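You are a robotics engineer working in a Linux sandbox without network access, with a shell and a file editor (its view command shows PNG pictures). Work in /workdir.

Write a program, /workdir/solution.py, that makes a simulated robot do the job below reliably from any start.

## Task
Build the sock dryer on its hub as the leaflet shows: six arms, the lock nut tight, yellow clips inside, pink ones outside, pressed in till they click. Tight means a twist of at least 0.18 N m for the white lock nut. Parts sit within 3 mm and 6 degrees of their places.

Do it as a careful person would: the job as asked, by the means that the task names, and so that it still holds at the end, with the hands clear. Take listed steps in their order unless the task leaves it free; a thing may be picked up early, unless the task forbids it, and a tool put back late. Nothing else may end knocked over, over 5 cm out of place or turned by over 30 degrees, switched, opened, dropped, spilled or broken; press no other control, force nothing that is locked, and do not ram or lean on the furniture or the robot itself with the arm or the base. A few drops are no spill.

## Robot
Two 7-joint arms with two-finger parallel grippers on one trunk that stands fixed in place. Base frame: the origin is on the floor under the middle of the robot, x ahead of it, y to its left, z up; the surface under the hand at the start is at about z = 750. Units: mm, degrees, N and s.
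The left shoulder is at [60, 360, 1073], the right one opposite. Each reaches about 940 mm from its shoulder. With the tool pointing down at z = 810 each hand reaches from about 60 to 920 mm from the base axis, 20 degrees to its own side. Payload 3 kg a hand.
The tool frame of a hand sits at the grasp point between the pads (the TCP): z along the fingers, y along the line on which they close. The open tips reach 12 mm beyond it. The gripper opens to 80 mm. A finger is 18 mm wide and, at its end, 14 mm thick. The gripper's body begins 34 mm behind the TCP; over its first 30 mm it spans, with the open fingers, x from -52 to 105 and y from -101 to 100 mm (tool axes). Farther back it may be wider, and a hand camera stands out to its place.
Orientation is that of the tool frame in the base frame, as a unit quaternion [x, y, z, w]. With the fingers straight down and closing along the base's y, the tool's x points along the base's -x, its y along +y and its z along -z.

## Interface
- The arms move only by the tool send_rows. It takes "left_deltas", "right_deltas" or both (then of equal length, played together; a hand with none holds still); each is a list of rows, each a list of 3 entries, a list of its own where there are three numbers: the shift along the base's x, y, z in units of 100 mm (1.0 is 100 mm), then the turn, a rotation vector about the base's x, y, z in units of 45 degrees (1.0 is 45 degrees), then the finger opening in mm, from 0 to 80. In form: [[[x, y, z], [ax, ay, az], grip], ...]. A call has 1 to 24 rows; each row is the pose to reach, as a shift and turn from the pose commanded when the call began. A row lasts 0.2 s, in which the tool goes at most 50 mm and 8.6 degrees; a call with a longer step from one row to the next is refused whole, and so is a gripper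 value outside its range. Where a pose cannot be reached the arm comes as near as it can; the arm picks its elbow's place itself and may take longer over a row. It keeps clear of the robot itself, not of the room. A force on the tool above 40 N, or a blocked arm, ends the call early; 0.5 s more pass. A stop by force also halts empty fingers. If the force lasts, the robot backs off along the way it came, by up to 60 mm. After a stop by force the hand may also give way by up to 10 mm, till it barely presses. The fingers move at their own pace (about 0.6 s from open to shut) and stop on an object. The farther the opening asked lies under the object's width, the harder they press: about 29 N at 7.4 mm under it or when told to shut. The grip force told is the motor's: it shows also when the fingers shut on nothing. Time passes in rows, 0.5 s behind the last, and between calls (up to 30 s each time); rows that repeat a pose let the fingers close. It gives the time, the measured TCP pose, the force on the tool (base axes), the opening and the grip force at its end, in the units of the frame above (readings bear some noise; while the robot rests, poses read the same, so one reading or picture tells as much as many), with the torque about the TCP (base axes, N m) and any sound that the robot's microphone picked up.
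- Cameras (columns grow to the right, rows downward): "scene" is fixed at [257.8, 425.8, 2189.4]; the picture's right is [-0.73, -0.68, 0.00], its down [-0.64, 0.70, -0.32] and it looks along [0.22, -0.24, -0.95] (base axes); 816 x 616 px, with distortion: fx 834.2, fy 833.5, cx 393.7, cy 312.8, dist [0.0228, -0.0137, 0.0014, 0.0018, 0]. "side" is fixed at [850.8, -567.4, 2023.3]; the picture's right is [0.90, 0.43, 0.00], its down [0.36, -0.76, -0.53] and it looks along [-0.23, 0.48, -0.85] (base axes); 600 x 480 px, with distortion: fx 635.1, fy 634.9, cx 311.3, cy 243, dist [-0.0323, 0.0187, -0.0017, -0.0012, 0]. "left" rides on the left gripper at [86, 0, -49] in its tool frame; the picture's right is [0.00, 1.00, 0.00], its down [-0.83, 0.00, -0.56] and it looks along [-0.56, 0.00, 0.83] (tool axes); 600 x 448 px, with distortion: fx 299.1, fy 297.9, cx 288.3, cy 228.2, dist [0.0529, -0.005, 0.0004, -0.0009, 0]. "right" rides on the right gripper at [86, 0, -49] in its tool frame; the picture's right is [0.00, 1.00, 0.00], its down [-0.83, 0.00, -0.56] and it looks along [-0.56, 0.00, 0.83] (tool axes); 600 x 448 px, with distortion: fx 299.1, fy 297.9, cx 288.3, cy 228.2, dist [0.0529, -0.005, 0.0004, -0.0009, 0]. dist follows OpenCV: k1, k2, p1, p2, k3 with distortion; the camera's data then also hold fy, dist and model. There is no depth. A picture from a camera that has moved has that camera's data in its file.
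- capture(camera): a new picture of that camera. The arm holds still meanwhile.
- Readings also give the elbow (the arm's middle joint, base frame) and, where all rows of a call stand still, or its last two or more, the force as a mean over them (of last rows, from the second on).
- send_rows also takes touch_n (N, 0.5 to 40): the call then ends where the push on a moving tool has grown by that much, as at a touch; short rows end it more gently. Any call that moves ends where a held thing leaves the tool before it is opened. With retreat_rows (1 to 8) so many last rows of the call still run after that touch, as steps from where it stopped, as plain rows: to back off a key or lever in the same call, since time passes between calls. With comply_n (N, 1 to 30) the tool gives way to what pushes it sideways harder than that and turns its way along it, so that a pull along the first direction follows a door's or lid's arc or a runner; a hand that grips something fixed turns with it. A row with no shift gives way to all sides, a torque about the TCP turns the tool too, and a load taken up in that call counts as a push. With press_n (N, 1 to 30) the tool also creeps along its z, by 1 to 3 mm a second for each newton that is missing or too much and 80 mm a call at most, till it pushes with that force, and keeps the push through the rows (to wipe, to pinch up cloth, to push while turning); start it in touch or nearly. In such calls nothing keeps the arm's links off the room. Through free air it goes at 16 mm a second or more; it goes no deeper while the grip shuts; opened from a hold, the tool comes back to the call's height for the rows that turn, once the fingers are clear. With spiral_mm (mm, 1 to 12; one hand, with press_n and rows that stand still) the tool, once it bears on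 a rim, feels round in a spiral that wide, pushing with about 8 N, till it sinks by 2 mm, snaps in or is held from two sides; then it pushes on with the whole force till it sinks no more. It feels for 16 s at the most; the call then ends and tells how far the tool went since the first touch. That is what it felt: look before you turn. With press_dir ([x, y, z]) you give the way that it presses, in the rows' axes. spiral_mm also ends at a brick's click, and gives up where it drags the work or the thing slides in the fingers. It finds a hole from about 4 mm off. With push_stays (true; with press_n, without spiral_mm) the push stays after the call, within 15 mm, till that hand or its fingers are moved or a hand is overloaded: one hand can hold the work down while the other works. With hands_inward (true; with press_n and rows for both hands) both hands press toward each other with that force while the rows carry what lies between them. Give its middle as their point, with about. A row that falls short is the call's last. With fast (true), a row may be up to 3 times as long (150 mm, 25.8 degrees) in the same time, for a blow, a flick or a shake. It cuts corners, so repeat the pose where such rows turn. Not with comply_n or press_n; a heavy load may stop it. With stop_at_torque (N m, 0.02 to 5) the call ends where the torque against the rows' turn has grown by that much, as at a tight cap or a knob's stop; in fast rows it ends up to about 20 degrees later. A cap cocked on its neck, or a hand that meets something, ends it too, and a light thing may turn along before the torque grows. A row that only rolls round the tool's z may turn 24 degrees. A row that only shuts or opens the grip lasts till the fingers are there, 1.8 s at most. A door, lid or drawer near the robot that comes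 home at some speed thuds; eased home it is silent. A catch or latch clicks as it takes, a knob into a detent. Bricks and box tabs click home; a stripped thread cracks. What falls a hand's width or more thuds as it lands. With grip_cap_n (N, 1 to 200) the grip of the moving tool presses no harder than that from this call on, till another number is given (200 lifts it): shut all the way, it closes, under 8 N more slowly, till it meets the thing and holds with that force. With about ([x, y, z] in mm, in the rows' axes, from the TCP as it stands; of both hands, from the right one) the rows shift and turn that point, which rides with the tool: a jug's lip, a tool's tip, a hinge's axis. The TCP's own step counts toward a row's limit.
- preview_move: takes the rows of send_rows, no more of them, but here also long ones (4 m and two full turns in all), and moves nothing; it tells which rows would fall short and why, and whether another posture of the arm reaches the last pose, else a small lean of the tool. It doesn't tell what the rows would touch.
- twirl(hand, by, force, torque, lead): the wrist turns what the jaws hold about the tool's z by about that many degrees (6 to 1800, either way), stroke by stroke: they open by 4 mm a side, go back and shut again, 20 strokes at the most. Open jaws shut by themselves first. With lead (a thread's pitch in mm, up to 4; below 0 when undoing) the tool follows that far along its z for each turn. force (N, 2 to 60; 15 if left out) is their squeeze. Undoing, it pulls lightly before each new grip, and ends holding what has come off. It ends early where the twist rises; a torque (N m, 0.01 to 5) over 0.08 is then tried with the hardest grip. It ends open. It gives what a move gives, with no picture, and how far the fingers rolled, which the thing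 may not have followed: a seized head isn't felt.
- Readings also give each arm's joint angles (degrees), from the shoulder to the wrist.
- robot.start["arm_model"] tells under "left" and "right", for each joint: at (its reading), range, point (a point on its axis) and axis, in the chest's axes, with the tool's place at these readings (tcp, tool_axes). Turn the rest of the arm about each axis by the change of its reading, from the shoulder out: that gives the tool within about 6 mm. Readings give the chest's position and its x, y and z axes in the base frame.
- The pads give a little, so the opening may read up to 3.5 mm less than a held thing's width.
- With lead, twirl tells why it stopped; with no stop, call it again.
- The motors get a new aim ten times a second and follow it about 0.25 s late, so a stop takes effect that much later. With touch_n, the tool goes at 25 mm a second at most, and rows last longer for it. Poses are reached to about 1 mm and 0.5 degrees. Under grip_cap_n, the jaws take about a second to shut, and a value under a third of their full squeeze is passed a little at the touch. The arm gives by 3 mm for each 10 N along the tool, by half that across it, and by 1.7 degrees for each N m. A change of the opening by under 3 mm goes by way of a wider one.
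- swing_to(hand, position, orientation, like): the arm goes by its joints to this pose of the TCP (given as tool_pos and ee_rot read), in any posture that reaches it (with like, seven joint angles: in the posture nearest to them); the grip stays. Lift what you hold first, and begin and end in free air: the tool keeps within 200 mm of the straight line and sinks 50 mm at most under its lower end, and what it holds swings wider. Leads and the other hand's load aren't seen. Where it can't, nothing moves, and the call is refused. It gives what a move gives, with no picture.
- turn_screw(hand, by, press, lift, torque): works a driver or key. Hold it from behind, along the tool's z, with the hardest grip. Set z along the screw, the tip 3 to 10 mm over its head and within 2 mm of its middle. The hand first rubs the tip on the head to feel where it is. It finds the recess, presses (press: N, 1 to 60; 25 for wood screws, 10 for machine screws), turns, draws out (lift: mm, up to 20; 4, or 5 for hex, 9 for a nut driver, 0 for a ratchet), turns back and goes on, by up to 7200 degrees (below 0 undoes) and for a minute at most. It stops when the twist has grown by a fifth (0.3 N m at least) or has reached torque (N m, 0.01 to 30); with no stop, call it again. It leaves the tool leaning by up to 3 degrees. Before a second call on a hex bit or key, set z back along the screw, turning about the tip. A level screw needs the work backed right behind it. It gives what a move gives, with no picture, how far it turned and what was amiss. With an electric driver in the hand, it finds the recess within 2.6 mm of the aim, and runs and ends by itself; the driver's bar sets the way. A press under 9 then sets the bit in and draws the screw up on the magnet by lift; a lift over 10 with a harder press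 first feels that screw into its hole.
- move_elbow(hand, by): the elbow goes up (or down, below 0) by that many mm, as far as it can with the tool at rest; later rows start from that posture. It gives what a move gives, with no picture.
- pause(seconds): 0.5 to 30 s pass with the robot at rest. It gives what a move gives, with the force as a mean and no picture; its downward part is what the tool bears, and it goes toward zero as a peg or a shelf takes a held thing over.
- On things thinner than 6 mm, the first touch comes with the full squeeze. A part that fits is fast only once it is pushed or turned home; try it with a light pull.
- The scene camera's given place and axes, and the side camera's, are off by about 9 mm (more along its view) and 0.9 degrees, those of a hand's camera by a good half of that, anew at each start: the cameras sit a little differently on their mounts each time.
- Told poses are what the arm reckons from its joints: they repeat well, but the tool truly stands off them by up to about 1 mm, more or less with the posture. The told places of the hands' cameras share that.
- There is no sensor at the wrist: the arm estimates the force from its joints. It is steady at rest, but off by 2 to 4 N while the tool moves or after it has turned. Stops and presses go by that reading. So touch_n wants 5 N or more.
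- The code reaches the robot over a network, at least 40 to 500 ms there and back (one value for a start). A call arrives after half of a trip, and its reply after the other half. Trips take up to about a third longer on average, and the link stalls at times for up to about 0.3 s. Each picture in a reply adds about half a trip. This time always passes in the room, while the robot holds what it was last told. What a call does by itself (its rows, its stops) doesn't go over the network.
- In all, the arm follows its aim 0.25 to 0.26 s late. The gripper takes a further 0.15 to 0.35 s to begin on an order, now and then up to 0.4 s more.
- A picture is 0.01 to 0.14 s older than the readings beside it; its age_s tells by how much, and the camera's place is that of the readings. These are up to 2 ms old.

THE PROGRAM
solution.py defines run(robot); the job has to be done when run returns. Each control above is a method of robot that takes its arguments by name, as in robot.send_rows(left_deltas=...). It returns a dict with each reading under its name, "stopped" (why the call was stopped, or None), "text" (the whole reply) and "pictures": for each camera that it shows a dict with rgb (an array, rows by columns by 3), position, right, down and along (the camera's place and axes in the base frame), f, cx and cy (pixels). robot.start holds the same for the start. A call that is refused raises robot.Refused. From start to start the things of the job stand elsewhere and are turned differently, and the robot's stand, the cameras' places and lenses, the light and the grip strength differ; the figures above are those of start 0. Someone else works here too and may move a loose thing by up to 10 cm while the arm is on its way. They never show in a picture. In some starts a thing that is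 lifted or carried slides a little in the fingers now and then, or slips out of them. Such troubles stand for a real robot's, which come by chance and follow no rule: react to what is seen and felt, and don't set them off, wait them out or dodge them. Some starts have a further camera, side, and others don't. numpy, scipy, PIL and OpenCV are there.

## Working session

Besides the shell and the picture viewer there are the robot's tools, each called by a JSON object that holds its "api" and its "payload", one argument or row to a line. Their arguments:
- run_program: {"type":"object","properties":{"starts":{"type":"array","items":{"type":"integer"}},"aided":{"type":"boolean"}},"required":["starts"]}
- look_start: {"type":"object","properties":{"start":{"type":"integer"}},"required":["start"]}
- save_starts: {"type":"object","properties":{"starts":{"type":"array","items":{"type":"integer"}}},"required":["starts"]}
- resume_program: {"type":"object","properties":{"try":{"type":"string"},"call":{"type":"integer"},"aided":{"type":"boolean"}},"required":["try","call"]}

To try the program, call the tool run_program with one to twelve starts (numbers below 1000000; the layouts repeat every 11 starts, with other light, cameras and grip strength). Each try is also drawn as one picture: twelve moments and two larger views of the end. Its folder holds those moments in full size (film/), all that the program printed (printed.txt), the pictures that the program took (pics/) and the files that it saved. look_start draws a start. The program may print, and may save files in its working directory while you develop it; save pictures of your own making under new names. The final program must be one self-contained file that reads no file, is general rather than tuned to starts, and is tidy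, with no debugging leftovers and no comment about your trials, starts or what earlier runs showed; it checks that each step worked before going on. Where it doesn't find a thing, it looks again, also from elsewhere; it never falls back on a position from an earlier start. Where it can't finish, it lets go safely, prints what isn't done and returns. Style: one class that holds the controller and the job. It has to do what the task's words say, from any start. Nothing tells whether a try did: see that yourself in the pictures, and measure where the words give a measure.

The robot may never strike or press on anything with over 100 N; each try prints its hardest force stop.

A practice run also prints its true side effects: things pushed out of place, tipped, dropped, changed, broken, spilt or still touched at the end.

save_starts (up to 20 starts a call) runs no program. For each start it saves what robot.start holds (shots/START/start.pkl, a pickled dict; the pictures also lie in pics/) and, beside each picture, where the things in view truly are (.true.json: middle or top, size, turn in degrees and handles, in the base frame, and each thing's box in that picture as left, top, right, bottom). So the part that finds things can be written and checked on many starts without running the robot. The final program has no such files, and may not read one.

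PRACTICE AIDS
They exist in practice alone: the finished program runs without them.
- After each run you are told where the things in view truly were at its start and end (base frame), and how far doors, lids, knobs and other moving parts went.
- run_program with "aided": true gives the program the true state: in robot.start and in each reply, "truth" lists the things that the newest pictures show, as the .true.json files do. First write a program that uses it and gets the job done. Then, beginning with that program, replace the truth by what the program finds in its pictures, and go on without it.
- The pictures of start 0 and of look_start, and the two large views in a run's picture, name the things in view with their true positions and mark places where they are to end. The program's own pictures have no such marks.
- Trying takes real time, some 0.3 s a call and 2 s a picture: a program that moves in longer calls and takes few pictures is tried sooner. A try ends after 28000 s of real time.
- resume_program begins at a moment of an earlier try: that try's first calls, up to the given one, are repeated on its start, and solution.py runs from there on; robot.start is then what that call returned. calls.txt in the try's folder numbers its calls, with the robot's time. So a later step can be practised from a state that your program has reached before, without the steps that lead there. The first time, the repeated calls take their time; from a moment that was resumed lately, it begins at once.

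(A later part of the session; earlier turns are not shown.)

```bash
cd /workdir; sed -n 1,480p src/e_job.py
```

```text
# ---------------------------------------------------------------- the controller and the job

class SockDryerJob:
    """Drives the two hands, keeps track of the parts and builds the dryer.

    A step that does not work out raises RuntimeError; the job then frees the hands and plans anew."""

    def __init__(self, robot):
        self.robot, self.reading, self.heard = robot, robot.start, ""
        self.jig = self.hub = self.leaflet = self.latest = None
        self.hands, self.parts, self.leads, self.mishaps, self.rack_holes = [], [], [], [], []
        self.seats, self.stage, self.tight, self.corrections = make_seats(), KINDS["arm"], False, 0
        for name, side in HANDS.items():
            hand = SimpleNamespace(name=name, chain=make_chain(robot.start, name), grip=80.0, load=None, casts=[],
                                   rest=shift(270, 460 * side, FREE_Z + 160) @ DOWN, parked=False, idle=np.zeros(3),
                                   offset=np.zeros(3), bias=np.zeros(3), mount=np.eye(4), calibrated=False)
            hand.aim = self.tool(hand)
            hand.camera = inverse(hand.aim) @ make_shot(robot.start["pictures"][name]).told
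            self.hands.append(hand)

    # ------------------------------------------------------------ moving

    def call(self, control, **arguments):
        try:
            self.reading = getattr(self.robot, control)(**arguments)
        except self.robot.Refused as refusal:
            raise RuntimeError(f"{control} was refused: {refusal}") from refusal
        self.heard += str(self.reading.get("heard", ""))

    def tool(self, hand):
        pose = shift(*self.reading[hand.name + "_tool_pos"] + hand.offset)
        pose[:3, :3] = Rotation.from_quat(self.reading[hand.name + "_ee_rot"]).as_matrix()
        return pose

    def force(self, hand):
        return np.array(self.reading[hand.name + "_ft_force"])

    def opening(self, hand):
        return self.reading[hand.name + "_opening"]

    def joints(self, hand):
        return np.array(self.reading[hand.name + "_joint angles"])

    def move(self, hand, *steps, pace=45.0, **options):
        """Plays steps, each a pose to go straight to or an opening. Tells whether it got to the end."""
        rows, pose, grip = [], hand.aim, hand.grip
        for step in steps:
            if np.ndim(step):
                rows += [(between(pose, step, share), grip) for share in shares(*gap(pose, step), pace)]
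                pose = step
            else:
                grip = float(step)
                rows.append((pose, grip))
        for first in range(0, len(rows), 24):
            deltas = [[((pose - hand.aim)[:3, 3] / 100).tolist(), (to_vector(pose @ inverse(hand.aim))[3:] / 45).tolist(),
                       grip] for pose, grip in rows[first:first + 24]]
            self.call("send_rows", **{hand.name + "_deltas": deltas}, **options)
            hand.aim, hand.grip = rows[first:first + 24][-1]
            if self.reading["stopped"] or "out of reach" in self.reading["text"]:
                self.take_stock(hand)
                return False
        return True

    def set_fingers(self, hand, opening):
        """Opens or shuts the fingers, which may begin late, and waits for them."""
        for _ in range(4):
            squeezing = self.reading[hand.name + "_finger_force"] > 15
            if abs(self.opening(hand) - opening) > 2 and not (squeezing and opening == 0):
                self.move(hand, opening)

    def take_stock(self, hand):
        """Takes the hand as it now stands for the start of the next rows."""
        hand.aim = self.tool(hand)
        squeezing = self.reading[hand.name + "_finger_force"] > 5
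        hand.grip = 0.0 if squeezing else float(np.clip(self.opening(hand), 0, 80))

    def travel(self, hand, target, grip=None):
        """Goes to a pose by the lowest way that is clear, the other hand out of the way."""
        if target is not hand.rest:
            self.park(*(other for other in self.hands if other is not hand))
        hand.parked, hand.grip = False, hand.grip if grip is None else float(grip)
        change = postures(hand.chain, [target], 0)[0][0] - self.joints(hand)
        yaw = np.sign(hand.chain.axes[0, 2]) * (change[0] + change[2] - change[6])
        yaw += wrap(heading(target) - heading(hand.aim) - yaw)
        angle = 1.02 * np.hypot(yaw, 1.3 * gap(turn("z", yaw) @ hand.aim, target)[1])
        cloud, width = self.obstacles(), max(hand.grip, self.opening(hand))
        for height in np.arange(min(hand.aim[2, 3], target[2, 3], FREE_Z), FREE_Z + 20, 15):
            start, end = (shift(z=max(height - pose[2, 3], 0)) @ pose for pose in (hand.aim, target))
            path = [within_reach(hand.chain, between(start, end, share, yaw))
                    for share in (0, *shares(gap(start, end)[0], angle, 44))]
            if self.leaflet is None or all(self.room(pose, width, cloud, hand.load) > 16 for pose in path):
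                break
        path = [hand.aim] + path[int(height <= hand.aim[2, 3]):] + [target]
        arrived = self.move(hand, *path[1:])
        self.check_load(hand)
        if not arrived and max(gap(hand.aim, target)) > 3:
            reason = self.reading["stopped"] or "out of reach"
            self.mishaps.append((hand.name, target))
            passed = path[:max(1, np.argmin([sum(gap(hand.aim, pose)) for pose in path]))]
            self.move(hand, *passed[:-4:-1])
            raise RuntimeError(f"the {hand.name} hand did not get through: {reason}")
        self.raise_elbow(hand)

    def raise_elbow(self, hand):
        """Undoes the sideways drift of the elbow, which the plans take to be up."""
        joints = np.vstack([postures(hand.chain, [hand.aim], 0)[0], self.joints(hand)])
        best, elbow = forward(hand.chain, joints)[2][:, 3]
        if abs(joints[1, 2]) > 100 and hand.aim[2, 3] > FREE_Z + 100:
            self.log("swing", hand.name, joints.round().tolist())  #DEV
            with suppress(RuntimeError):
                self.call("swing_to", hand=hand.name, position=self.reading[hand.name + "_tool_pos"],
                          orientation=self.reading[hand.name + "_ee_rot"], like=joints[0].tolist())
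            self.log("  now", self.joints(hand), np.array(gap(hand.aim, self.tool(hand))))  #DEV
        elif np.linalg.norm(best - elbow) > 120 and best[2] > elbow[2] + 30:
            self.log("elbow", hand.name, joints.round().tolist(), best - elbow)  #DEV
            self.call("move_elbow", hand=hand.name, by=float(best[2] - elbow[2]))

    def park(self, *hands):
        for hand in hands:
            if not hand.parked:
                self.travel(hand, hand.rest)
                hand.parked = True

    def check_load(self, hand):
        """Notices from the fingers that what they held is gone."""
        part = hand.load
        if part and self.opening(hand) < part.grasp.site.width - 8:
            hand.load = None
            self.forget(part, hand.aim[:3, 3])
            raise RuntimeError(f"the {part.kind.name} slipped out of the {hand.name} hand")

    # ------------------------------------------------------------ keeping clear

    def obstacles(self, *but):
        """Points all over the stand, the leaflet, the parts and the racks under standing clips."""
        clouds, left_out = [np.zeros((1, 3))], {id(part) for part in but}
        if self.leaflet is not None:
            clouds += [apply(self.jig, JIG.cloud), apply(self.leaflet, LEAFLET.cloud)]
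        for part in self.parts:
            if id(part) not in left_out and part.hold is None:
                clouds.append(apply(part.pose, part.kind.shape.cloud))
                if self.support(part.kind, part.pose) == TABLE_Z + RACK_TOP:
                    clouds.append(apply(part.pose, patch(20, 0, 8)))
        return np.vstack(clouds)

    def headroom(self, points):
        """How far each point lies off the bench, the stand with its legs, and the leaflet."""
        x, y, z = np.moveaxis(apply(inverse(self.jig), points), -1, 0)
        out, faces = np.hypot(x, y) - JIG_RADIUS, LEAFLET.planes[0]
        leaflet = (apply(inverse(self.leaflet), points) @ faces[:, :3].T + faces[:, 3]).max(-1)
        return np.min([z + JIG_HEIGHT, np.max([out, z, -JIG_THICKNESS - z], 0), np.maximum(out + 16, z), leaflet - 10], 0)

    def room(self, pose, opening, cloud, load=None):
        """How near the hand at this pose, or its load, comes to anything; 30 stands for far."""
        least = 30.0
        bodies = [(pose, hand_boxes(opening))] + ([(pose @ load.hold, load.kind.shape.boxes)] if load else [])
        for frame, boxes in bodies:
            local = (cloud - frame[:3, 3]) @ frame[:3, :3]
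            near = np.all((local > boxes.min((0, 1)) - 20) & (local < boxes.max((0, 1)) + 20), 1)
            over = self.headroom(apply(frame, box_corners(boxes))).min(1)
            if frame is pose:
                over[:6] += 8  # fingertips are meant to come close to what a part lies on
            least = min(least, box_distance(local[near], boxes), over.min())
        return least

    def effort(self, hand, poses, ways, openings, cloud, spare=1.0):
        """What it costs to come in to each pose along its way (infinite if it cannot be done), and the joints."""
        joints, reached = postures(hand.chain, poses, spare)
        centres = limb_centres(hand.chain, joints)
        limbs = np.minimum(cKDTree(cloud).query(centres, distance_upper_bound=100)[0], self.headroom(centres)).min(1)
        other = self.hands[hand is self.hands[0]]
        ends = np.concatenate([centres[:, :1], np.array(poses)[:, None, :3, 3]], 1)
        apart = np.min([np.linalg.norm((ends - point)[..., :2], axis=2).min(1)
                        for point in (other.rest[:3, 3], other.chain.points[0])], 0)
        costs = (0.4 * np.maximum(65 - joints[:, 3], 0) + 0.3 * np.maximum(np.abs(joints[:, 4]) - 50, 0)
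                 + 0.3 * np.maximum(np.abs(joints[:, 6] + 35) - 100, 0) + np.maximum(LIMB_RADIUS + 15 - limbs, 0)
                 + 0.2 * np.maximum(400 - apart, 0))
        costs[~reached | (limbs < LIMB_RADIUS) | (apart < 310)] = np.inf
        for name, pose in self.mishaps:
            unlike = np.abs(np.array(poses) - pose) * [1, 1, 1, 0.01]
            costs += 45 * (name == hand.name) * (unlike.max((1, 2)) < 0.15)
        for k in np.flatnonzero(np.isfinite(costs)):
            offsets = list(np.linspace(np.zeros(3), ways[k], 1 + int(np.linalg.norm(ways[k]) / 12)))
            offsets += [ways[k] + (0, 0, up) for up in (18, 36, 54) if poses[k][2, 3] + up < self.jig[2, 3] + 20]
            room = 30.0
            while offsets and room >= 2 * spare:
                room = min(room, self.room(shift(*offsets.pop(0)) @ poses[k], openings[k], cloud))
            costs[k] += 4 * max(8 - room, 0) if room >= 2 * spare else np.inf
        return costs, joints

    # ------------------------------------------------------------ looking

    def snap(self, hand):
        """A picture from the hand at rest in free air; its camera's pose also tells the tool's best."""
        shot = make_shot(self.robot.capture(camera=hand.name)["pictures"][hand.name])
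        self.place_shot(hand, shot)
        on_wood = False
        if hand.calibrated:
            hand.aim = shot.tool
            shot.stand, shot.leaflet = shadow(shot, STAND, self.jig), shadow(shot, LEAFLET, self.leaflet)
            on_wood = cv2.erode(shot.stand, np.ones((9, 9), np.uint8)) > 0
        hand.casts.append(colour_cast(shot))
        add_masks(shot, [np.median(each[np.isfinite(each)]) if np.isfinite(each).any() else 0.0
                         for each in np.transpose(hand.casts)], on_wood)
        fingers = SimpleNamespace(solids=box_corners(hand_boxes(self.opening(hand) + 4)[:6]))
        shot.hidden = shot.fingers = silhouette(shot, fingers, shot.tool, 2 if hand.calibrated else 25)
        self.latest = shot
        return shot

    @staticmethod
    def place_shot(hand, shot):
        told = shift(*hand.offset - hand.bias) @ shot.told
        shot.pose, shot.tool = told @ hand.mount, told @ inverse(hand.camera)

    def views(self, hand, point, distance, pitches=(-20, 0, 15), rolls=(0,)):
        """Costs, joints and tool poses of the views of a point that the hand can take, the best first."""
        ahead = shift(*-apply(hand.camera, (0, 0, distance)))
        leans = list(product(range(0, 360, 30), pitches, rolls))
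        poses = [shift(*point) @ turn("z", yaw) @ DOWN @ turn("y", pitch) @ turn("x", roll) @ ahead
                 for yaw, pitch, roll in leans]
        cloud = self.obstacles()
        costs, joints = self.effort(hand, poses, np.zeros((len(poses), 3)), [80] * len(poses), cloud)
        costs += 0.1 * np.abs(joints - self.joints(hand))[:, 6] + 0.3 * np.abs(leans)[:, 1:].sum(1) + 10 * hand.parked
        return [(costs[k], joints[k], poses[k]) for k in np.argsort(costs)
                if np.isfinite(costs[k]) and self.room(poses[k], 80, cloud) > 20]

    # ------------------------------------------------------------ finding the hub

    def find_jig(self):
        """Looks from high up at the likeliest places of the round stand till one shows the hub."""
        shots = []
        for picture in self.robot.start["pictures"].values():
            shot = make_shot(picture)
            add_masks(shot, np.nan_to_num(colour_cast(shot)))
            shots.append(shot)
        places = stand_places(shots) + list(box((650, 450), (0, 250, -250), [TABLE_Z + JIG_HEIGHT]))
        for place in places:
            hand = self.hands[int(place[1] > 0)]
            for _ in range(2):
                facing = turn("z", bearing(place - hand.chain.points[0]) / 2)
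                pose = shift(*place[:2], FREE_Z) @ facing @ shift(-70) @ DOWN
                self.travel(hand, within_reach(hand.chain, pose), 80)
                shot = self.snap(hand)
                nearer = stand_places([shot])
                jig = find_hub(shot, nearer[0] if nearer else place, 60)
                if jig is not None:
                    self.jig = shift(*jig[:2, 3], TABLE_Z + JIG_HEIGHT) @ turn("z", bearing(jig[:, 0]))
                    shot.pose = self.jig @ inverse(jig) @ shot.pose
                    self.leaflet = find_leaflet([shot, shot] + shots, self.jig)[0]
                    return hand
                if not nearer:
                    break
                place = nearer[0]
        raise RuntimeError("the hub was not found")

    def calibrate(self, hand):
        """Views the hub from several sides to find both it and how the camera truly sits on the hand."""
        views = [view for view in self.views(hand, apply(self.jig, (0, 0, 10)), 195, (-22, 0, 20), (-18, 0, 18))
                 if abs(view[1][6] + 30) < 105]
        chosen = views[:1]
        while 0 < len(chosen) < 4:
            chosen.append(max(views, key=lambda view: min(
                gap(view[2], other[2])[1] + 2 * angle_between(view[2][:3, 2], other[2][:3, 2]) for other in chosen)))
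        shots, tools, found = [], [], []
        for _, _, pose in sorted(chosen, key=lambda view: view[1][6]):
            self.travel(hand, pose, 80)
            shot = self.snap(hand)
            jig = find_hub(shot, self.jig[:3, 3], 25)
            if jig is not None:
                jig = jig @ turn("z", 60 * round((bearing(self.jig[:, 0]) - bearing(jig[:, 0])) / 60))
                shots.append(shot)
                tools.append(self.tool(hand))
                found.append(match_edges(shot, JIG, jig, 2))
        if len(shots) < 3:
            raise RuntimeError(f"the {hand.name} camera does not see the hub well")
        hand.camera, hand.bias = told_mount(tools, [shot.told for shot in shots])
        hand.mount, jig = true_mount(found, shift(*-hand.bias), self.jig)
        if not any(other.calibrated for other in self.hands):
            self.jig = self.hub = shift(z=self.jig[2, 3] - jig[2, 3]) @ jig
        hand.offset, hand.calibrated = (self.jig - jig)[:3, 3], True
        self.log("calibrated", hand.name, len(shots), to_vector(hand.camera), hand.bias, to_vector(hand.mount), to_vector(jig), hand.offset)  #DEV
        for shot in shots:
            self.place_shot(hand, shot)
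        return shots

    # ------------------------------------------------------------ finding the parts

    def loose(self, kind=None):
        return [part for part in self.parts
                if part.seat is None and part.hold is None and (kind is None or part.kind is kind)]

    def missing(self, kind):
        return kind.count - sum(part.kind is kind for part in self.parts)

    def forget(self, part, place):
        """Takes a part off the list and notes where to look for it."""
        self.parts = [other for other in self.parts if other is not part]
        if part.seat:
            part.seat.part = None
        self.leads.append(np.r_[place[:2], self.floor(place)])

    def floor(self, point):
        on_stand = np.linalg.norm(point[:2] - self.jig[:2, 3]) < JIG_RADIUS and point[2] > self.jig[2, 3] - 5
        return TABLE_Z + JIG_HEIGHT * on_stand

    def cover(self, shot, shape, pose, but=None):
        """Marks in a picture what stands in front of a shape at this pose."""
        eye, points = shot.pose[:3, 3], apply(pose, shape.cloud)
        shot.hidden = shot.fingers | (shot.stand if points[:, 2].mean() < self.jig[2, 3] else 0)
        things = [(part.kind.shape, part.pose) for part in self.parts if part is not but]
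        for other, place in things + ([] if shape is HUB else [(HUB, self.hub)]):
            if np.linalg.norm(np.cross(place[:3, 3] - eye, unit(points - eye)), axis=1).min() < 70:
                local = apply(inverse(place), eye), apply(inverse(place), points)
                depths = [entry(faces, *local) for faces in other.planes]
                front = [corners for corners, depth in zip(other.solids, depths)
                         if (depth < 0.99).sum() > 0.5 * np.isfinite(depth).sum()]
                if front:
                    shot.hidden = shot.hidden | silhouette(shot, SimpleNamespace(solids=front), place, 2)

    def notice(self, shot):
        """Brings the list of loose parts in line with a picture."""
        eye = shot.pose[:3, 3]
        for part in sorted(self.loose(), key=lambda part: np.linalg.norm(part.pose[:3, 3] - eye)):
            kind, middle = part.kind, apply(part.pose, part.kind.middle)
            distance = np.linalg.norm(middle - eye)
            if distance > SIGHT or angle_between(middle - eye, shot.pose[:3, 2]) > 50:
                continue
            self.cover(shot, kind.shape, part.pose, part)
            in_view, coloured, _ = coverage(shot, kind.shape, part.pose, kind.colour)
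            if in_view < 0.6 or (distance > 1.15 * part.seen_from and coloured > 0.75):
                continue
            pose, score = refit(shot, kind, [part.pose @ turn("z", yaw) for yaw in kind.yaws], FLAT)
            if score < 0.55 or gap(pose, part.pose)[0] > 5: self.log("   again", kind.name, to_vector(pose).round(), "score", score, "view", in_view, "d", round(distance), "moved", np.array(gap(pose, part.pose)))  #DEV
            if score > 0.5:
                part.pose, part.seen_from = pose, distance
            elif distance < 1.15 * part.seen_from or coloured < 0.4:
                self.forget(part, middle)
        for kind in KINDS.values():
            if self.missing(kind):
                self.discover(shot, kind)

    def discover(self, shot, kind):
        """Adds the parts of a kind that the picture shows and that are not yet known."""
        unexplained = (shot.masks[kind.colour] > 0).astype(np.uint8)
        for part in self.parts:
            unexplained &= 1 - silhouette(shot, part.kind.shape, part.pose, 3)

        def fresh(pose, share):
            middle = apply(pose, kind.middle)
            if (angle_between(shot.pose[:3, 3] - middle, (0, 0, 1)) > 62
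                    or cv2.mean(unexplained, silhouette(shot, kind.shape, pose))[0] < 0.6 * share
                    or any(np.linalg.norm(apply(part.pose, part.kind.middle) - middle) < 14 for part in self.parts)):
                return False
            self.cover(shot, kind.shape, pose)
            return self.missing(kind) and coverage(shot, kind.shape, pose, kind.colour)[0] > share

        def accept(pose, score):
            if fresh(pose, 0.65):
                distance = np.linalg.norm(pose[:3, 3] - shot.pose[:3, 3])
                self.parts.append(SimpleNamespace(kind=kind, pose=pose, seat=None, hold=None, seen_from=distance))
                unexplained[silhouette(shot, kind.shape, pose, 1) > 0] = 0
                self.log("   found", kind.name, to_vector(pose).round(), "score", score, "d", round(distance))  #DEV

        doubtful = []
        for floor, elsewhere in ((TABLE_Z, shot.stand | shot.leaflet), (self.jig[2, 3], 1 - shot.stand))[:2 - bool(kind.stands)]:
            shot.hidden = shot.fingers | silhouette(shot, HUB, self.hub, 2) | elsewhere
            for guesses in list(guess_poses(shot, kind, floor, unexplained & (1 - shot.hidden))):
                if fresh(guesses[0], 0.5):
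                    pose, score = refit(shot, kind, guesses, FLAT)
                    if score > 0.7:
                        accept(pose, score)
                    elif score > 0.58:
                        doubtful.append((pose, score))
        for pose, score in sorted(doubtful, key=lambda find: -find[1]):
            accept(pose, score)

    def look(self, point, distance=340):
        """Takes a look at a point, from a side not yet tried and not across the stand's edge."""
        out = point[:2] - self.jig[:2, 3]
        nearest = apply(inverse(self.jig), [point - np.r_[unit(out) * max(np.linalg.norm(out) - JIG_RADIUS - 8, 0), -8]])
        views = [(cost, hand, pose) for hand in self.hands if hand.calibrated
                 for cost, _, pose in self.views(hand, point, distance)
                 if not blocked(STAND, (inverse(self.jig) @ pose @ hand.camera)[:3, 3], nearest, 1.0)[0]]
        if views:
            _, hand, pose = min(views, key=lambda view: view[0])
            self.mishaps.append((hand.name, pose))
            self.travel(hand, pose, 80)
            self.notice(self.snap(hand))

    def around(self, radius, angles):
        return [self.jig[:3, 3] + apply(turn("z", angle), (radius, 0, -JIG_HEIGHT)) for angle in angles]

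    def search(self, kinds, everywhere):
        """Looks about till every part of these kinds is known: where one was lost, then all round the stand."""
        def places():
            while self.leads:
                lead = self.leads.pop()
                self.leads = [other for other in self.leads if np.linalg.norm(other - lead) > 80]
                yield lead
            if everywhere:
                yield from self.around(270, (-155, -110, -65, -20, 20, 65, 110, 155))
                yield self.jig[:3, 3]
                yield from self.around(470, (125, 95, 65, -65, -95, -125))

        for place in places():
            if not any(self.missing(kind) for kind in kinds):
                break
            self.log("look", place.round(), [self.missing(kind) for kind in KINDS.values()])  #DEV
            self.look(place)

    # ------------------------------------------------------------ planning

    def support(self, kind, pose):
        """The height of what a loose part rests on."""
        in_rack = kind.stands and pose[2, 2] > 0.95 and abs(pose[2, 3] - TABLE_Z - kind.stands) < 3
        return TABLE_Z + kind.stands if in_rack else self.floor(apply(pose, kind.middle))

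    def way_out(self, part, grasp, others):
        """Shifts that take a gripped part off its support, out from under the stand's edge and up; or None."""
        kind, held = part.kind, grasp.pose @ grasp.hold
        if grasp.twist and box_distance(apply(inverse(held), others), kind.shape.boxes) < 2:
            return None
        rise = np.array([0, 0, PEG_LENGTH + 4 if kind.stands and part.pose[2, 2] > 0.9 else 4.0])
        points = (apply(held, kind.shape.cloud) - self.jig[:3, 3]) * [1, 1, 0]

        def under(offset):
            return (held[2, 3] < self.jig[2, 3] - JIG_THICKNESS
                    and np.linalg.norm((points + offset)[:, :2], axis=1).min() < JIG_RADIUS + 8)

        if not under(rise) and not under(grasp.way):
            return [rise, grasp.way]
        for angle in (0, 30, -30, 60, -60):
            steps = np.outer(np.arange(10, 130, 10), apply(turn("z", angle), unit(points.mean(0))))
            aside = next((step for step in steps if not under(step) and not under(step + grasp.way)), None)
            if aside is not None and all(
                    self.room(shift(*offset) @ grasp.pose, grasp.site.width, others, load) > 1.5 for offset, load in
                    ((rise + aside / 2, None), (rise + aside, SimpleNamespace(kind=kind, hold=grasp.hold)),
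                     (grasp.way + aside, None))):
                return [rise, rise + aside, grasp.way + aside]
        return None

    def picks(self, part, choice, seating=True):
        """The grasps of a part that a hand can make, each with its hand and cost, the cheapest first."""
        options = [grasp for grasp in grasps(part.kind, part.pose, self.support(part.kind, part.pose), choice)
                   if grasp.seats or not seating]
        others = self.obstacles(part)
        cloud, picks = np.vstack([others, apply(part.pose, part.kind.shape.cloud)]), []
        for hand in self.hands if options else []:
            poses, ways, openings = zip(*[(each.pose, each.way, each.opening) for each in options])
            for cost, angles, grasp in zip(*self.effort(hand, poses, ways, openings, cloud, choice.spare), options):
                out = self.way_out(part, grasp, others) if np.isfinite(cost) else None
                if out:
                    picks.append(SimpleNamespace(hand=hand, part=part, grasp=grasp, wrist=angles[6], out=out,
                                                 cost=cost + grasp.cost + 8 * hand.parked + 20 * (len(out) - 2)))
        return sorted(picks, key=lambda pick: pick.cost)

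    def carries(self, picks, goals, spare=1.0):
        """Every way to bring a part from one of its picks to one of the goals, the cheapest first."""
        plans, cloud = [], self.obstacles(*(pick.part for pick in picks))
        for hand in self.hands:
            options, index, poses, openings, spots = [], {}, [], [], []
            for pick, goal in product([pick for pick in picks if pick.hand is hand], goals):
                for yaw in goal.kind.alike:
                    pose = goal.pose @ turn("z", yaw) @ inverse(pick.grasp.hold)
                    if pose[2, 2] < -0.6:
                        number = index.setdefault(tuple((pose * [25, 25, 25, 0.5]).round().ravel()), len(poses))
                        options.append((pick, goal, yaw, number))
                        if number == len(poses):
                            poses.append(pose)
                            openings.append(pick.grasp.site.width + 12)
                            spots.append(goal.pose[:3, 3])
            if poses:
                ways = np.tile([0, 0, 30.0], (len(poses), 1))
                costs, joints = self.effort(hand, poses, ways, openings, cloud, spare)
                eyes = (shift(z=goals[0].kind.hover) @ poses @ hand.camera)[:, :3, 3]
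                sight = cKDTree(cloud).query(np.linspace(spots, eyes, 24)[8:], distance_upper_bound=9)[0].min(0)
                costs += 25 * (sight < 5)
                plans += [SimpleNamespace(pick=pick, goal=goal, yaw=yaw, effort=costs[number] + pick.grasp.cost,
```

```bash
cd /workdir; sed -n 480,960p src/e_job.py
```

```text
                plans += [SimpleNamespace(pick=pick, goal=goal, yaw=yaw, effort=costs[number] + pick.grasp.cost,
                                          cost=pick.cost + costs[number] + goal.cost
                                          + 0.03 * abs(joints[number, 6] - pick.wrist))
                          for pick, goal, yaw, number in options if np.isfinite(costs[number])]
        return sorted(plans, key=lambda plan: plan.cost)

    def rests(self, kind, seats):
        """Free places where a part can be set down, to be gripped anew and mounted from there."""
        if kind.stands:
            poses = self.rack_holes
        else:
            poses = [self.jig @ turn("z", angle) @ shift(120) @ turn("z", yaw)
                     for angle, yaw in product(range(30, 360, 60), kind.yaws)]
        others = np.vstack([apply(part.pose, part.kind.shape.cloud) for part in self.parts])
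        for pose in poses:
            if box_distance(apply(inverse(pose), others), kind.shape.boxes) > 6:
                onward = self.carries(self.picks(SimpleNamespace(kind=kind, pose=pose), PLAIN), seats)
                if onward:
                    yield SimpleNamespace(kind=kind, pose=pose, final=False, cost=onward[0].cost + DETOUR)

    def plan(self, kind, choice=USUAL):
        """The next part of a kind to move: straight to a seat, the hardest seat first, or else to a rest."""
        parts, seats = self.loose(kind), self.open_seats(kind)
        table = []
        for part in parts:
            direct = self.carries(self.picks(part, PLAIN), seats)
            if not direct or direct[0].cost > DETOUR / 2:
                direct = self.carries(self.picks(part, choice)[:40], seats, choice.spare) or direct
            table.append([next((plan for plan in direct if plan.goal is seat), None) for seat in seats])
        pairs = zip(*linear_sum_assignment([[plan.cost if plan else 400 for plan in row] for row in table]))
        plans = [table[row][column] for row, column in pairs if table[row][column]]
        easy = [plan for plan in plans if plan.cost < 1.5 * DETOUR]
        if easy:
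            return min(easy, key=lambda plan: plan.cost - 2 * plan.effort)
        rests = list(self.rests(kind, seats))
        for part in parts:
            plans += self.carries(self.picks(part, choice, seating=False)[:30], rests, choice.spare)[:1]
        if plans:
            return min(plans, key=lambda plan: plan.cost)
        return self.plan(kind, TIGHT) if choice is USUAL else None

    def shoves(self, part):
        """Pushes that bring a part to where it can be gripped: cost, hand, first and last tool pose, the part's pose."""
        kind, before = part.kind, part.pose
        others, cloud = self.obstacles(part), self.obstacles()
        for touch, direction, tools in pushes(kind, before, self.support(kind, before)):
            starts, ways, shut = shift(*-6 * direction) @ tools, -40 * tools[:, :3, 2], np.zeros(len(tools))
            firsts = [self.effort(hand, starts, ways, shut, cloud, TIGHT.spare)[0] for hand in self.hands]
            for length in (30, 60) if np.isfinite(firsts).any() else ():
                after, ends = pushed(kind, before, touch, length * direction), shift(*length * direction) @ tools
                if box_distance(apply(inverse(after), others), kind.shape.boxes) < 5:
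                    continue
                part.pose = after
                onward = self.picks(part, USUAL, seating=False)
                part.pose = before
                for hand, first in zip(self.hands, firsts) if onward else ():
                    for k in np.argsort(first)[:min(np.isfinite(first).sum(), 25)]:
                        last = self.effort(hand, [ends[k]] * 2, [ways[k], -length * direction], shut, others, TIGHT.spare)
                        yield first[k] + last[0].max() + onward[0].cost + length / 3, hand, starts[k], ends[k], after

    def seat_pose(self, seat):
        pose = (seat.base.part.pose if seat.base else self.hub) @ seat.local
        return swung(pose, -NUT_DRAG) if seat.kind is KINDS["arm"] else pose

    def open_seats(self, kind):
        seats = [seat for seat in self.seats if seat.kind is kind and not seat.part]
        for seat in seats:
            seat.pose = self.seat_pose(seat)
        return seats

    # ------------------------------------------------------------ watching the work

    def see_hub(self, shot):
        """Follows the hub, which has some play in its stand."""
        self.cover(shot, HUB, self.hub)
        in_view = coverage(shot, HUB, self.hub, "white")[0]
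        pose, agreement = max((fit([shot], HUB, self.hub @ turn("z", yaw), self.hub, SNUG) for yaw in (-1, 0, 1)),
                              key=lambda found: found[1])
        self.log("  hub", to_vector(inverse(self.jig) @ pose)[[0, 1, 5]], "score", agreement, "view", in_view)  #DEV
        if in_view > 0.2 and agreement > 0.65 and max(gap(pose, self.jig)) < 3.5:
            self.hub = pose

    def see_mounted(self, shot, seat):
        """Follows a mounted arm with its clips, or a mounted clip; notices if it is gone."""
        part, kind = seat.part, seat.kind
        self.cover(shot, kind.shape, part.pose, part)
        if seat.base:
            pose, score = refit(shot, kind, [part.pose], SNUG, coarse=(5,))
        else:
            guesses = [swung(self.hub @ seat.local, angle) for angle in (0, -2, 2)] + [part.pose]
            pose, score = refit(shot, kind, guesses, SNUG, guesses[0] @ shift(PIN_RADIUS - ARM_RADIUS), coarse=())
        in_view, coloured, _ = coverage(shot, kind.shape, pose, kind.colour)
        self.log("  seen", kind.name, to_vector(inverse(self.hub @ seat.local if not seat.base else self.seat_pose(seat)) @ pose)[[0, 1, 2, 5]], "score", score, "view", in_view, "col", coloured)  #DEV
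        if in_view > 0.6 and coloured < (0.15 if seat.base else 0.4):
            self.forget(part, pose[:3, 3])
            raise RuntimeError(f"the {kind.name} does not sit in its place")
        if in_view > 0.15 and score > 0.5:
            for other in self.seats:
                if other.base is seat and other.part:
                    other.part.pose = pose @ inverse(part.pose) @ other.part.pose
            part.pose = pose

    def see_nut(self, shot, nut):
        """Finds how high the nut is on the stud. Tells whether it is seen there."""
        self.cover(shot, NUT, nut.pose, nut)
        guesses = [self.hub @ shift(z=z) for z in np.arange(ARM_TOP, STUD_TOP + 1, 1.5)]
        pose, agreement = max((fit([shot], NUT, guess, guess, (0.5, 0.5, 3, 1, 1, 0.01)) for guess in guesses),
                              key=lambda found: found[1])
        self.log("  nut", to_vector(inverse(self.hub) @ pose), "score", agreement)  #DEV
        if agreement > 0.5:
            nut.pose = pose
        return agreement > 0.5

    def see_loose(self, hand, part, planned):
        """Checks a loose part from close by; returns a tool pose planned for it, moved along with it."""
        kind, before = part.kind, part.pose
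        part.seen_from = np.inf
        self.notice(self.snap(hand))
        part.pose = min((part.pose @ turn("z", yaw) for yaw in kind.alike), key=lambda pose: gap(pose, before)[1])
        if kind is KINDS["nut"]:
            part.pose[:3, :3] = before[:3, :3]
        pose = part.pose @ inverse(before) @ planned
        self.log("  hover", to_vector(inverse(planned) @ pose), "d", part.seen_from, "known", any(other is part for other in self.parts))  #DEV
        if not any(other is part for other in self.parts) or np.any(np.array(gap(pose, planned)) > (6, 10)):
            raise RuntimeError(f"the {kind.name} is not where it was seen")
        return pose

    def see_load(self, hand, shot):
        """Finds how the part truly sits between the fingers."""
        part, frame = hand.load, shot.tool @ PAD
        kind, held = part.kind, inverse(PAD) @ part.hold
        self.cover(shot, kind.shape, frame @ held, part)
        spread = (2, 0.3, 2, 0.3, 4, 8 if part.grasp.site.play else 0.3)
        slides = [shift(z=-6), shift(z=6), shift(-6), shift(6), turn("y", -10), turn("y", 10)]
        slides += [turn("z", angle) for angle in (-12, 12) if part.grasp.site.play]

        def judge(pose, coarse=()):
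            pose, score = refit(shot, kind, [pose], spread, frame, coarse)
            return score - coverage(shot, kind.shape, pose, kind.colour)[2], score, pose

        merit, score, pose = judge(frame @ held)
        first = merit  #DEV
        if score < 0.8:
            rough = max((judge(frame @ slide @ held, (16, 8, 4)) for slide in slides), key=lambda found: found[0])[2]
            foot = shift(*(rough - frame)[:3, 3]) @ frame
            polished = [judge(foot @ turn("y", angle) @ inverse(foot) @ rough) for angle in (-4, 0, 4)]
            merit, score, pose = max([(merit + 0.04, score, pose)] + polished, key=lambda found: found[0])
        self.log("  load", to_vector(inverse(frame) @ pose @ inverse(held)), "score", score, "merit", first, merit)  #DEV
        if score > 0.45:
            part.hold = inverse(shot.tool) @ pose
        part.pose = shot.tool @ part.hold

    def see_goal(self, shot, goal):
        """Where the picture shows a goal: a seat moves with the hub or the arm that it is on."""
        if not goal.final:
            return goal.pose
        if goal.base:
            self.see_mounted(shot, goal.base)
        else:
            self.see_hub(shot)
        return self.seat_pose(goal)

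    def inspect(self):
        """Looks the work over from above, and notices any part that has left its seat."""
        views = [(cost, hand, pose) for hand in self.hands
                 for cost, _, pose in self.views(hand, apply(self.jig, (0, 0, ARM_TOP)), 290, (20, 30))]
        if not views:
            raise RuntimeError("the work cannot be seen from above")
        _, hand, pose = min(views, key=lambda view: view[0])
        self.travel(hand, pose, 80)
        shot = self.snap(hand)
        self.see_hub(shot)
        self.hub = self.hub @ turn("z", slot_yaw(shot, self.hub @ shift(z=ARM_TOP), (34, 36, 38, 40)))
        self.log("  yaw", to_vector(inverse(self.jig) @ self.hub)[5])  #DEV
        for seat in self.seats:
            if seat.part and seat.kind is not KINDS["nut"]:
                self.see_mounted(shot, seat)

    def crooked(self):
        """The seats whose arms have swung aside on their pins, the worst first."""
        def stray(seat):
            return abs(apply(inverse(self.hub @ seat.local) @ seat.part.pose, (HOLE_AT["pink"], 0, 0))[1])

        return sorted((seat for seat in self.seats if seat.kind is KINDS["arm"] and stray(seat) > STRAY),
                      key=stray, reverse=True)

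    # ------------------------------------------------------------ handling the parts

    def grip(self, hand, grasp, pose):
        """Comes in by touch to the pose of a grasp and shuts the fingers."""
        if not self.move(hand, shift(*0.6 * grasp.way) @ pose, pose, pose, 0, pace=10, touch_n=9 + grasp.twist / 5):
            self.withdraw(hand, grasp, pose, "the fingers met something on their way in")
        self.set_fingers(hand, 0)
        self.log("  grip", self.opening(hand), self.reading[hand.name + "_finger_force"], self.force(hand), to_vector(inverse(pose) @ self.tool(hand)))  #DEV

    def withdraw(self, hand, grasp, pose, reason=None):
        """Opens and leaves a grasp by the way it came; with a reason, because the grasp failed."""
        self.set_fingers(hand, grasp.opening)
        self.move(hand, shift(*grasp.way) @ pose, pace=18)
        if reason:
            self.mishaps.append((hand.name, grasp.pose))
            raise RuntimeError(reason)

    def pick_up(self, pick):
        """Checks the part from close by, grips and lifts it."""
        hand, part, grasp = pick.hand, pick.part, pick.grasp
        self.travel(hand, shift(*grasp.way) @ grasp.pose, grasp.opening)
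        kind, pose = part.kind, self.see_loose(hand, part, grasp.pose)
        self.grip(hand, grasp, pose)
        out = [shift(*offset) @ pose for offset in pick.out]
        if grasp.twist and len(out) > 2:
            self.move(hand, *out[:-1], pace=10)
            pose, out = out[-2], out[-1:]
        if not -4.5 < self.opening(hand) - grasp.site.width < 3:
            self.withdraw(hand, grasp, pose, f"the {kind.name} was not gripped as planned")
        if self.support(kind, part.pose) == TABLE_Z + RACK_TOP:
            self.rack_holes.append(part.pose)
        hand.load, part.hold, part.grasp = part, grasp.hold, grasp
        self.move(hand, *out, pace=15)
        self.check_load(hand)

    @staticmethod
    def mountable(part):
        """Whether a part can be mounted as it is held; the nut has to lie on the axis that the wrist turns about."""
        centred = part.hold[2, 2] < -0.9985 and abs(apply(part.hold, (0, 0, 15))[0]) < 2
        return part.grasp.seats and (centred or part.kind is not KINDS["nut"])

    def put_down(self, hand, goal, yaw):
        """Carries the load over its goal, lines the two up by eye and lowers it till it sits."""
        part, tries = hand.load, 0
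        above, place = shift(z=part.kind.hover), goal.pose @ turn("z", yaw)
        planned = target = place @ inverse(part.hold)
        for _ in range(6):
            self.travel(hand, above @ target)
            shot, hand.idle = self.snap(hand), self.force(hand)
            self.see_load(hand, shot)
            place = self.see_goal(shot, goal) @ turn("z", yaw)
            target = place @ inverse(part.hold)
            if np.any(np.array(gap(target, planned)) > (8, 6)) or goal.final and not self.mountable(part):
                raise RuntimeError(f"the {part.kind.name} sits in the fingers otherwise than planned")
            if np.any(np.array(gap(above @ target, hand.aim)) > (4, 3)):
                continue
            if self.insert(hand, above @ target, target, goal):
                part.pose = place
                return
            self.move(hand, shift(z=5) @ hand.aim, above @ target, pace=8)
            self.check_load(hand)
            tries += 1
            if tries == 3:
                break
        self.mishaps.append((hand.name, target))
        raise RuntimeError(f"the {part.kind.name} did not go into its place")

    def insert(self, hand, start, target, goal):
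        """Lowers the load by touch, feeling for the hole if it lands on the rim. True if it went home."""
        def height():
            self.check_load(hand)
            self.log("  insert", (self.tool(hand) - target)[:3, 3], "F", self.force(hand) - hand.idle, self.heard)  #DEV
            return self.tool(hand)[2, 3] - target[2, 3]

        def press(**options):
            self.move(hand, hand.aim, hand.aim, hand.aim, press_dir=[0, 0, -1], **options)
            self.take_stock(hand)
            return height()

        self.heard = ""
        if goal.final and goal.kind is KINDS["nut"]:
            self.move(hand, start, shift(z=-10) @ target, pace=2, touch_n=6)
            return -5 < height() < 2
        self.move(hand, start, shift(z=-3 if goal.final else -0.5) @ target, pace=2.5, touch_n=11)
        high = height() > 2.2
        if high and (goal.final or goal.kind.stands) and "snap" not in self.heard:
            high = press(press_n=12, spiral_mm=4) > 2.2
        if not (goal.final and goal.kind.stands):
            return not (high and goal.final)
        if not high and "snap" not in self.heard:
            press(press_n=20)
        return "snap" in self.heard

    def let_go(self, hand):
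        """Takes the push off the part, opens and draws the fingers up."""
        part, hand.load = hand.load, None
        part.hold, opening = None, part.grasp.site.width + 12
        self.move(hand, shift(z=0.3 * max((self.force(hand) - hand.idle)[2], 0)) @ hand.aim, opening)
        self.set_fingers(hand, opening)
        self.move(hand, shift(z=36) @ hand.aim, pace=18)

    def deliver(self, plan):
        """Brings what a hand holds to its seat or its rest."""
        hand, part, goal = plan.pick.hand, plan.pick.part, plan.goal
        self.put_down(hand, goal, plan.yaw)
        if not goal.final:
            self.let_go(hand)
            return
        part.seat, goal.part = goal, part
        if part.kind is KINDS["nut"]:
            hand.load = part.hold = None
            self.tighten(hand, goal)
        else:
            self.let_go(hand)
            self.see_mounted(self.snap(hand), goal)

    def tighten(self, hand, seat):
        """Screws the nut, which lies between the fingers, down onto the arms till it is tight."""
        nut, upright = seat.part, turn("z", heading(hand.aim)) @ DOWN
        for _ in range(8):
            self.call("twirl", hand=hand.name, by=720, lead=THREAD_LEAD, torque=NUT_TORQUE)
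            self.take_stock(hand)
            stiff = "torque asked for" in (self.reading["stopped"] or "")
            self.log("  twirl", self.tool(hand)[:3, 3], self.opening(hand), self.force(hand), self.joints(hand), self.heard)  #DEV
            seen = self.see_nut(self.snap(hand), nut)
            height = (nut.pose - self.hub)[2, 3] - ARM_TOP
            if stiff and height < 1.5:
                self.tight = True
                break
            if not seen:
                break
            self.move(hand, shift(*self.hub[:2, 3], nut.pose[2, 3] + 17) @ upright, pace=3, touch_n=9)
            if stiff:
                self.call("twirl", hand=hand.name, by=-360, lead=-THREAD_LEAD)
                self.take_stock(hand)
        self.set_fingers(hand, 55)
        self.move(hand, shift(z=36) @ hand.aim, pace=18)
        if not self.tight:
            raise RuntimeError("the lock nut is not yet tight")

    def return_to_nut(self):
        """Takes up the tightening again; a nut that is not seen on the stud counts as lost."""
        seat = next(seat for seat in self.seats if seat.kind is KINDS["nut"])
        picks = self.picks(seat.part, PLAIN)
        if picks:
            hand, grasp = picks[0].hand, picks[0].grasp
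            self.travel(hand, shift(*grasp.way) @ grasp.pose, grasp.opening)
            if self.see_nut(self.snap(hand), seat.part):
                self.grip(hand, grasp, shift(*(seat.part.pose - grasp.pose @ grasp.hold)[:3, 3]) @ grasp.pose)
                self.tighten(hand, seat)
                return
        self.forget(seat.part, self.hub[:3, 3])
        raise RuntimeError("the lock nut is not on the stud")

    def straighten(self, seat):
        """Swings a crooked arm back by gripping it, or its outer clip, where that ought to be. False if it cannot."""
        outer = [other.part for other in self.seats if other.base is seat][-1]
        part, place = (outer, CLIP_SITES[0]) if outer else (seat.part, ARM_SITES[1])
        for pick in self.picks(part, USUAL):
            if pick.grasp.site is place and not pick.grasp.twist:
                self.corrections += 1
                self.log("STRAIGHTEN", seat.part.pose[:2, 3].round())  #DEV
                pose = self.hub @ seat.local @ inverse(seat.part.pose) @ pick.grasp.pose
                self.travel(pick.hand, shift(*pick.grasp.way) @ pose, pick.grasp.opening + 4)
                self.grip(pick.hand, pick.grasp, pose)
                self.withdraw(pick.hand, pick.grasp, pose)
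                return True
        return False

    def shove(self, kind):
        """Pushes a part that cannot be gripped where it lies."""
        options = [(*option, part) for part in self.loose(kind) if self.support(kind, part.pose) != TABLE_Z + RACK_TOP
                   for option in self.shoves(part) if np.isfinite(option[0])]
        if not options:
            raise RuntimeError(f"no {kind.name} can be brought to its place")
        cost, hand, start, end, after, part = min(options, key=lambda option: option[0])
        self.log("SHOVE", kind.name, hand.name, to_vector(part.pose).round(), "->", to_vector(after).round(), to_vector(start @ DOWN).round(), round(cost), len(options))  #DEV
        self.travel(hand, start @ shift(z=-40), 0)
        self.set_fingers(hand, 0)
        moved = self.see_loose(hand, part, start) @ inverse(start)
        if self.move(hand, moved @ start, moved @ end, pace=5, touch_n=10):
            part.pose = after
        self.mishaps.append((hand.name, start))
        back = shift(*4 * unit((start - end)[:3, 3])) @ hand.aim
        self.move(hand, back, back @ shift(z=-40), pace=15)
        self.forget(part, part.pose[:3, 3])

    def lay_down(self, hand):
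        """Sets the load down on a free spot of the bench, to be found anew there."""
        part, cloud = hand.load, self.obstacles()
        level = shift(*-hand.aim[:3, 3]) @ hand.aim
        depth = -min(apply(level @ part.hold, part.kind.shape.cloud)[:, 2].min(),
                     apply(level, box_corners(hand_boxes(50)))[..., 2].min())
        poses = [shift(*place) @ shift(z=depth + 30) @ level for radius in (300, 360, 420)
                 for place in self.around(radius, range(0, 360, 15))]
        costs = self.effort(hand, poses, np.zeros((len(poses), 3)), [50] * len(poses), cloud)[0]
        costs += [0.05 * gap(pose, hand.aim)[0] - 3 * self.room(pose, 80, cloud + [0, 0, 30], part) for pose in poses]
        pose = poses[np.argmin(costs)]
        self.travel(hand, pose)
        hand.idle = self.force(hand)
        self.move(hand, shift(z=-29) @ pose, pace=4, touch_n=8)
        self.let_go(hand)
        self.forget(part, pose[:3, 3])

    def carry_on(self, hand):
        """Plans anew for a part that a hand still holds."""
        part = hand.load
        grasp = SimpleNamespace(hold=part.hold, site=part.grasp.site, cost=0.0)
        picks = [SimpleNamespace(hand=hand, part=part, grasp=grasp, wrist=self.joints(hand)[6], cost=0.0)]
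        seats = self.open_seats(part.kind)
        plans = self.carries(picks, seats, TIGHT.spare) if self.mountable(part) else []
        if not plans or plans[0].cost > DETOUR:
            plans += self.carries(picks, list(self.rests(part.kind, seats)), TIGHT.spare)
        if plans:
            self.deliver(min(plans, key=lambda plan: plan.cost))
        else:
            self.lay_down(hand)

    # ------------------------------------------------------------ the job

    def prepare(self):
        """Finds the hub, calibrates both cameras on it and surveys the bench."""
        first, shots = self.find_jig(), []
        for hand in sorted(self.hands, key=lambda hand: hand is not first):
            shots += self.calibrate(hand)
            for place in self.around(290, HANDS[hand.name] * np.array([110, 55])):
                self.look(place)
                shots.append(self.latest)
        self.leaflet = find_leaflet(shots, self.jig)[0]
        self.log("jig", to_vector(self.jig), "leaflet", to_vector(self.leaflet))  #DEV
        self.search(KINDS.values(), everywhere=True)

    def mount(self, kind):
        """Moves one part of a kind."""
        self.search([kind], everywhere=not self.loose(kind))
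        if not self.loose(kind):
            raise RuntimeError(f"no further {kind.name} was found")
        plan = self.plan(kind)
        if plan is None:
            self.shove(kind)
            return
        self.log("PLAN", kind.name, plan.pick.hand.name, plan.pick.part.pose[:2, 3].round(), "->", plan.goal.pose[:2, 3].round(), "seat" if plan.goal.final else "REST", "site", plan.pick.grasp.site.point, round(bearing(plan.pick.grasp.site.axis)), "lean", round(angle_between(plan.pick.grasp.pose[:3, 2], (0, 0, -1))), "twist", plan.pick.grasp.twist, "cost", round(plan.pick.cost), round(plan.cost))  #DEV
        self.pick_up(plan.pick)
        self.deliver(plan)

    def step(self):
        """Does the next thing in the leaflet's order. True once nothing is left to do."""
        due = next((seat.kind for seat in self.seats if not seat.part), None)
        laden = next((hand for hand in self.hands if hand.load), None)
        if not all(hand.calibrated for hand in self.hands):
            self.prepare()
        elif laden:
            self.carry_on(laden) if laden.load.kind is due else self.lay_down(laden)
        elif not self.tight and not self.open_seats(KINDS["nut"]):
            self.return_to_nut()
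        elif due is not self.stage:
            self.inspect()
            if not (self.tight and self.corrections < 12 and any(self.straighten(seat) for seat in self.crooked())):
                self.stage = due
        elif due:
            self.mount(due)
        return self.stage is None

    def build(self):
        """Steps on till the job is done or nothing has got on for a while; then frees and clears the hands."""
        best = idle = 0
        while idle < PATIENCE:
            try:
                self.checkpoint()  #DEV
                if self.step():
                    break
            except RuntimeError as trouble:
                print(f"Planning anew: {trouble}.")
            done = sum(seat.part is not None for seat in self.seats) + self.corrections
            best, idle = max(best, done), 0 if done > best else idle + 1
        for hand, _ in product(self.hands, range(2)):
            try:
                if hand.load:
                    self.lay_down(hand)
                self.park(hand)
            except RuntimeError as trouble:
                print(f"While clearing the hands: {trouble}.")
        self.report()

    def report(self):
        undone = [f"{count} x {kind.name} not mounted" for kind in KINDS.values()
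                  if (count := sum(seat.kind is kind and not seat.part for seat in self.seats))]
        undone += ["the lock nut is not tight"] * (not self.tight)
        undone = undone or ["an arm stands a little crooked"] * bool(self.crooked())
        print("Not done: " + "; ".join(undone) + "." if undone else "The sock dryer is built.")


def run(robot):
    SockDryerJob(robot).build()
```

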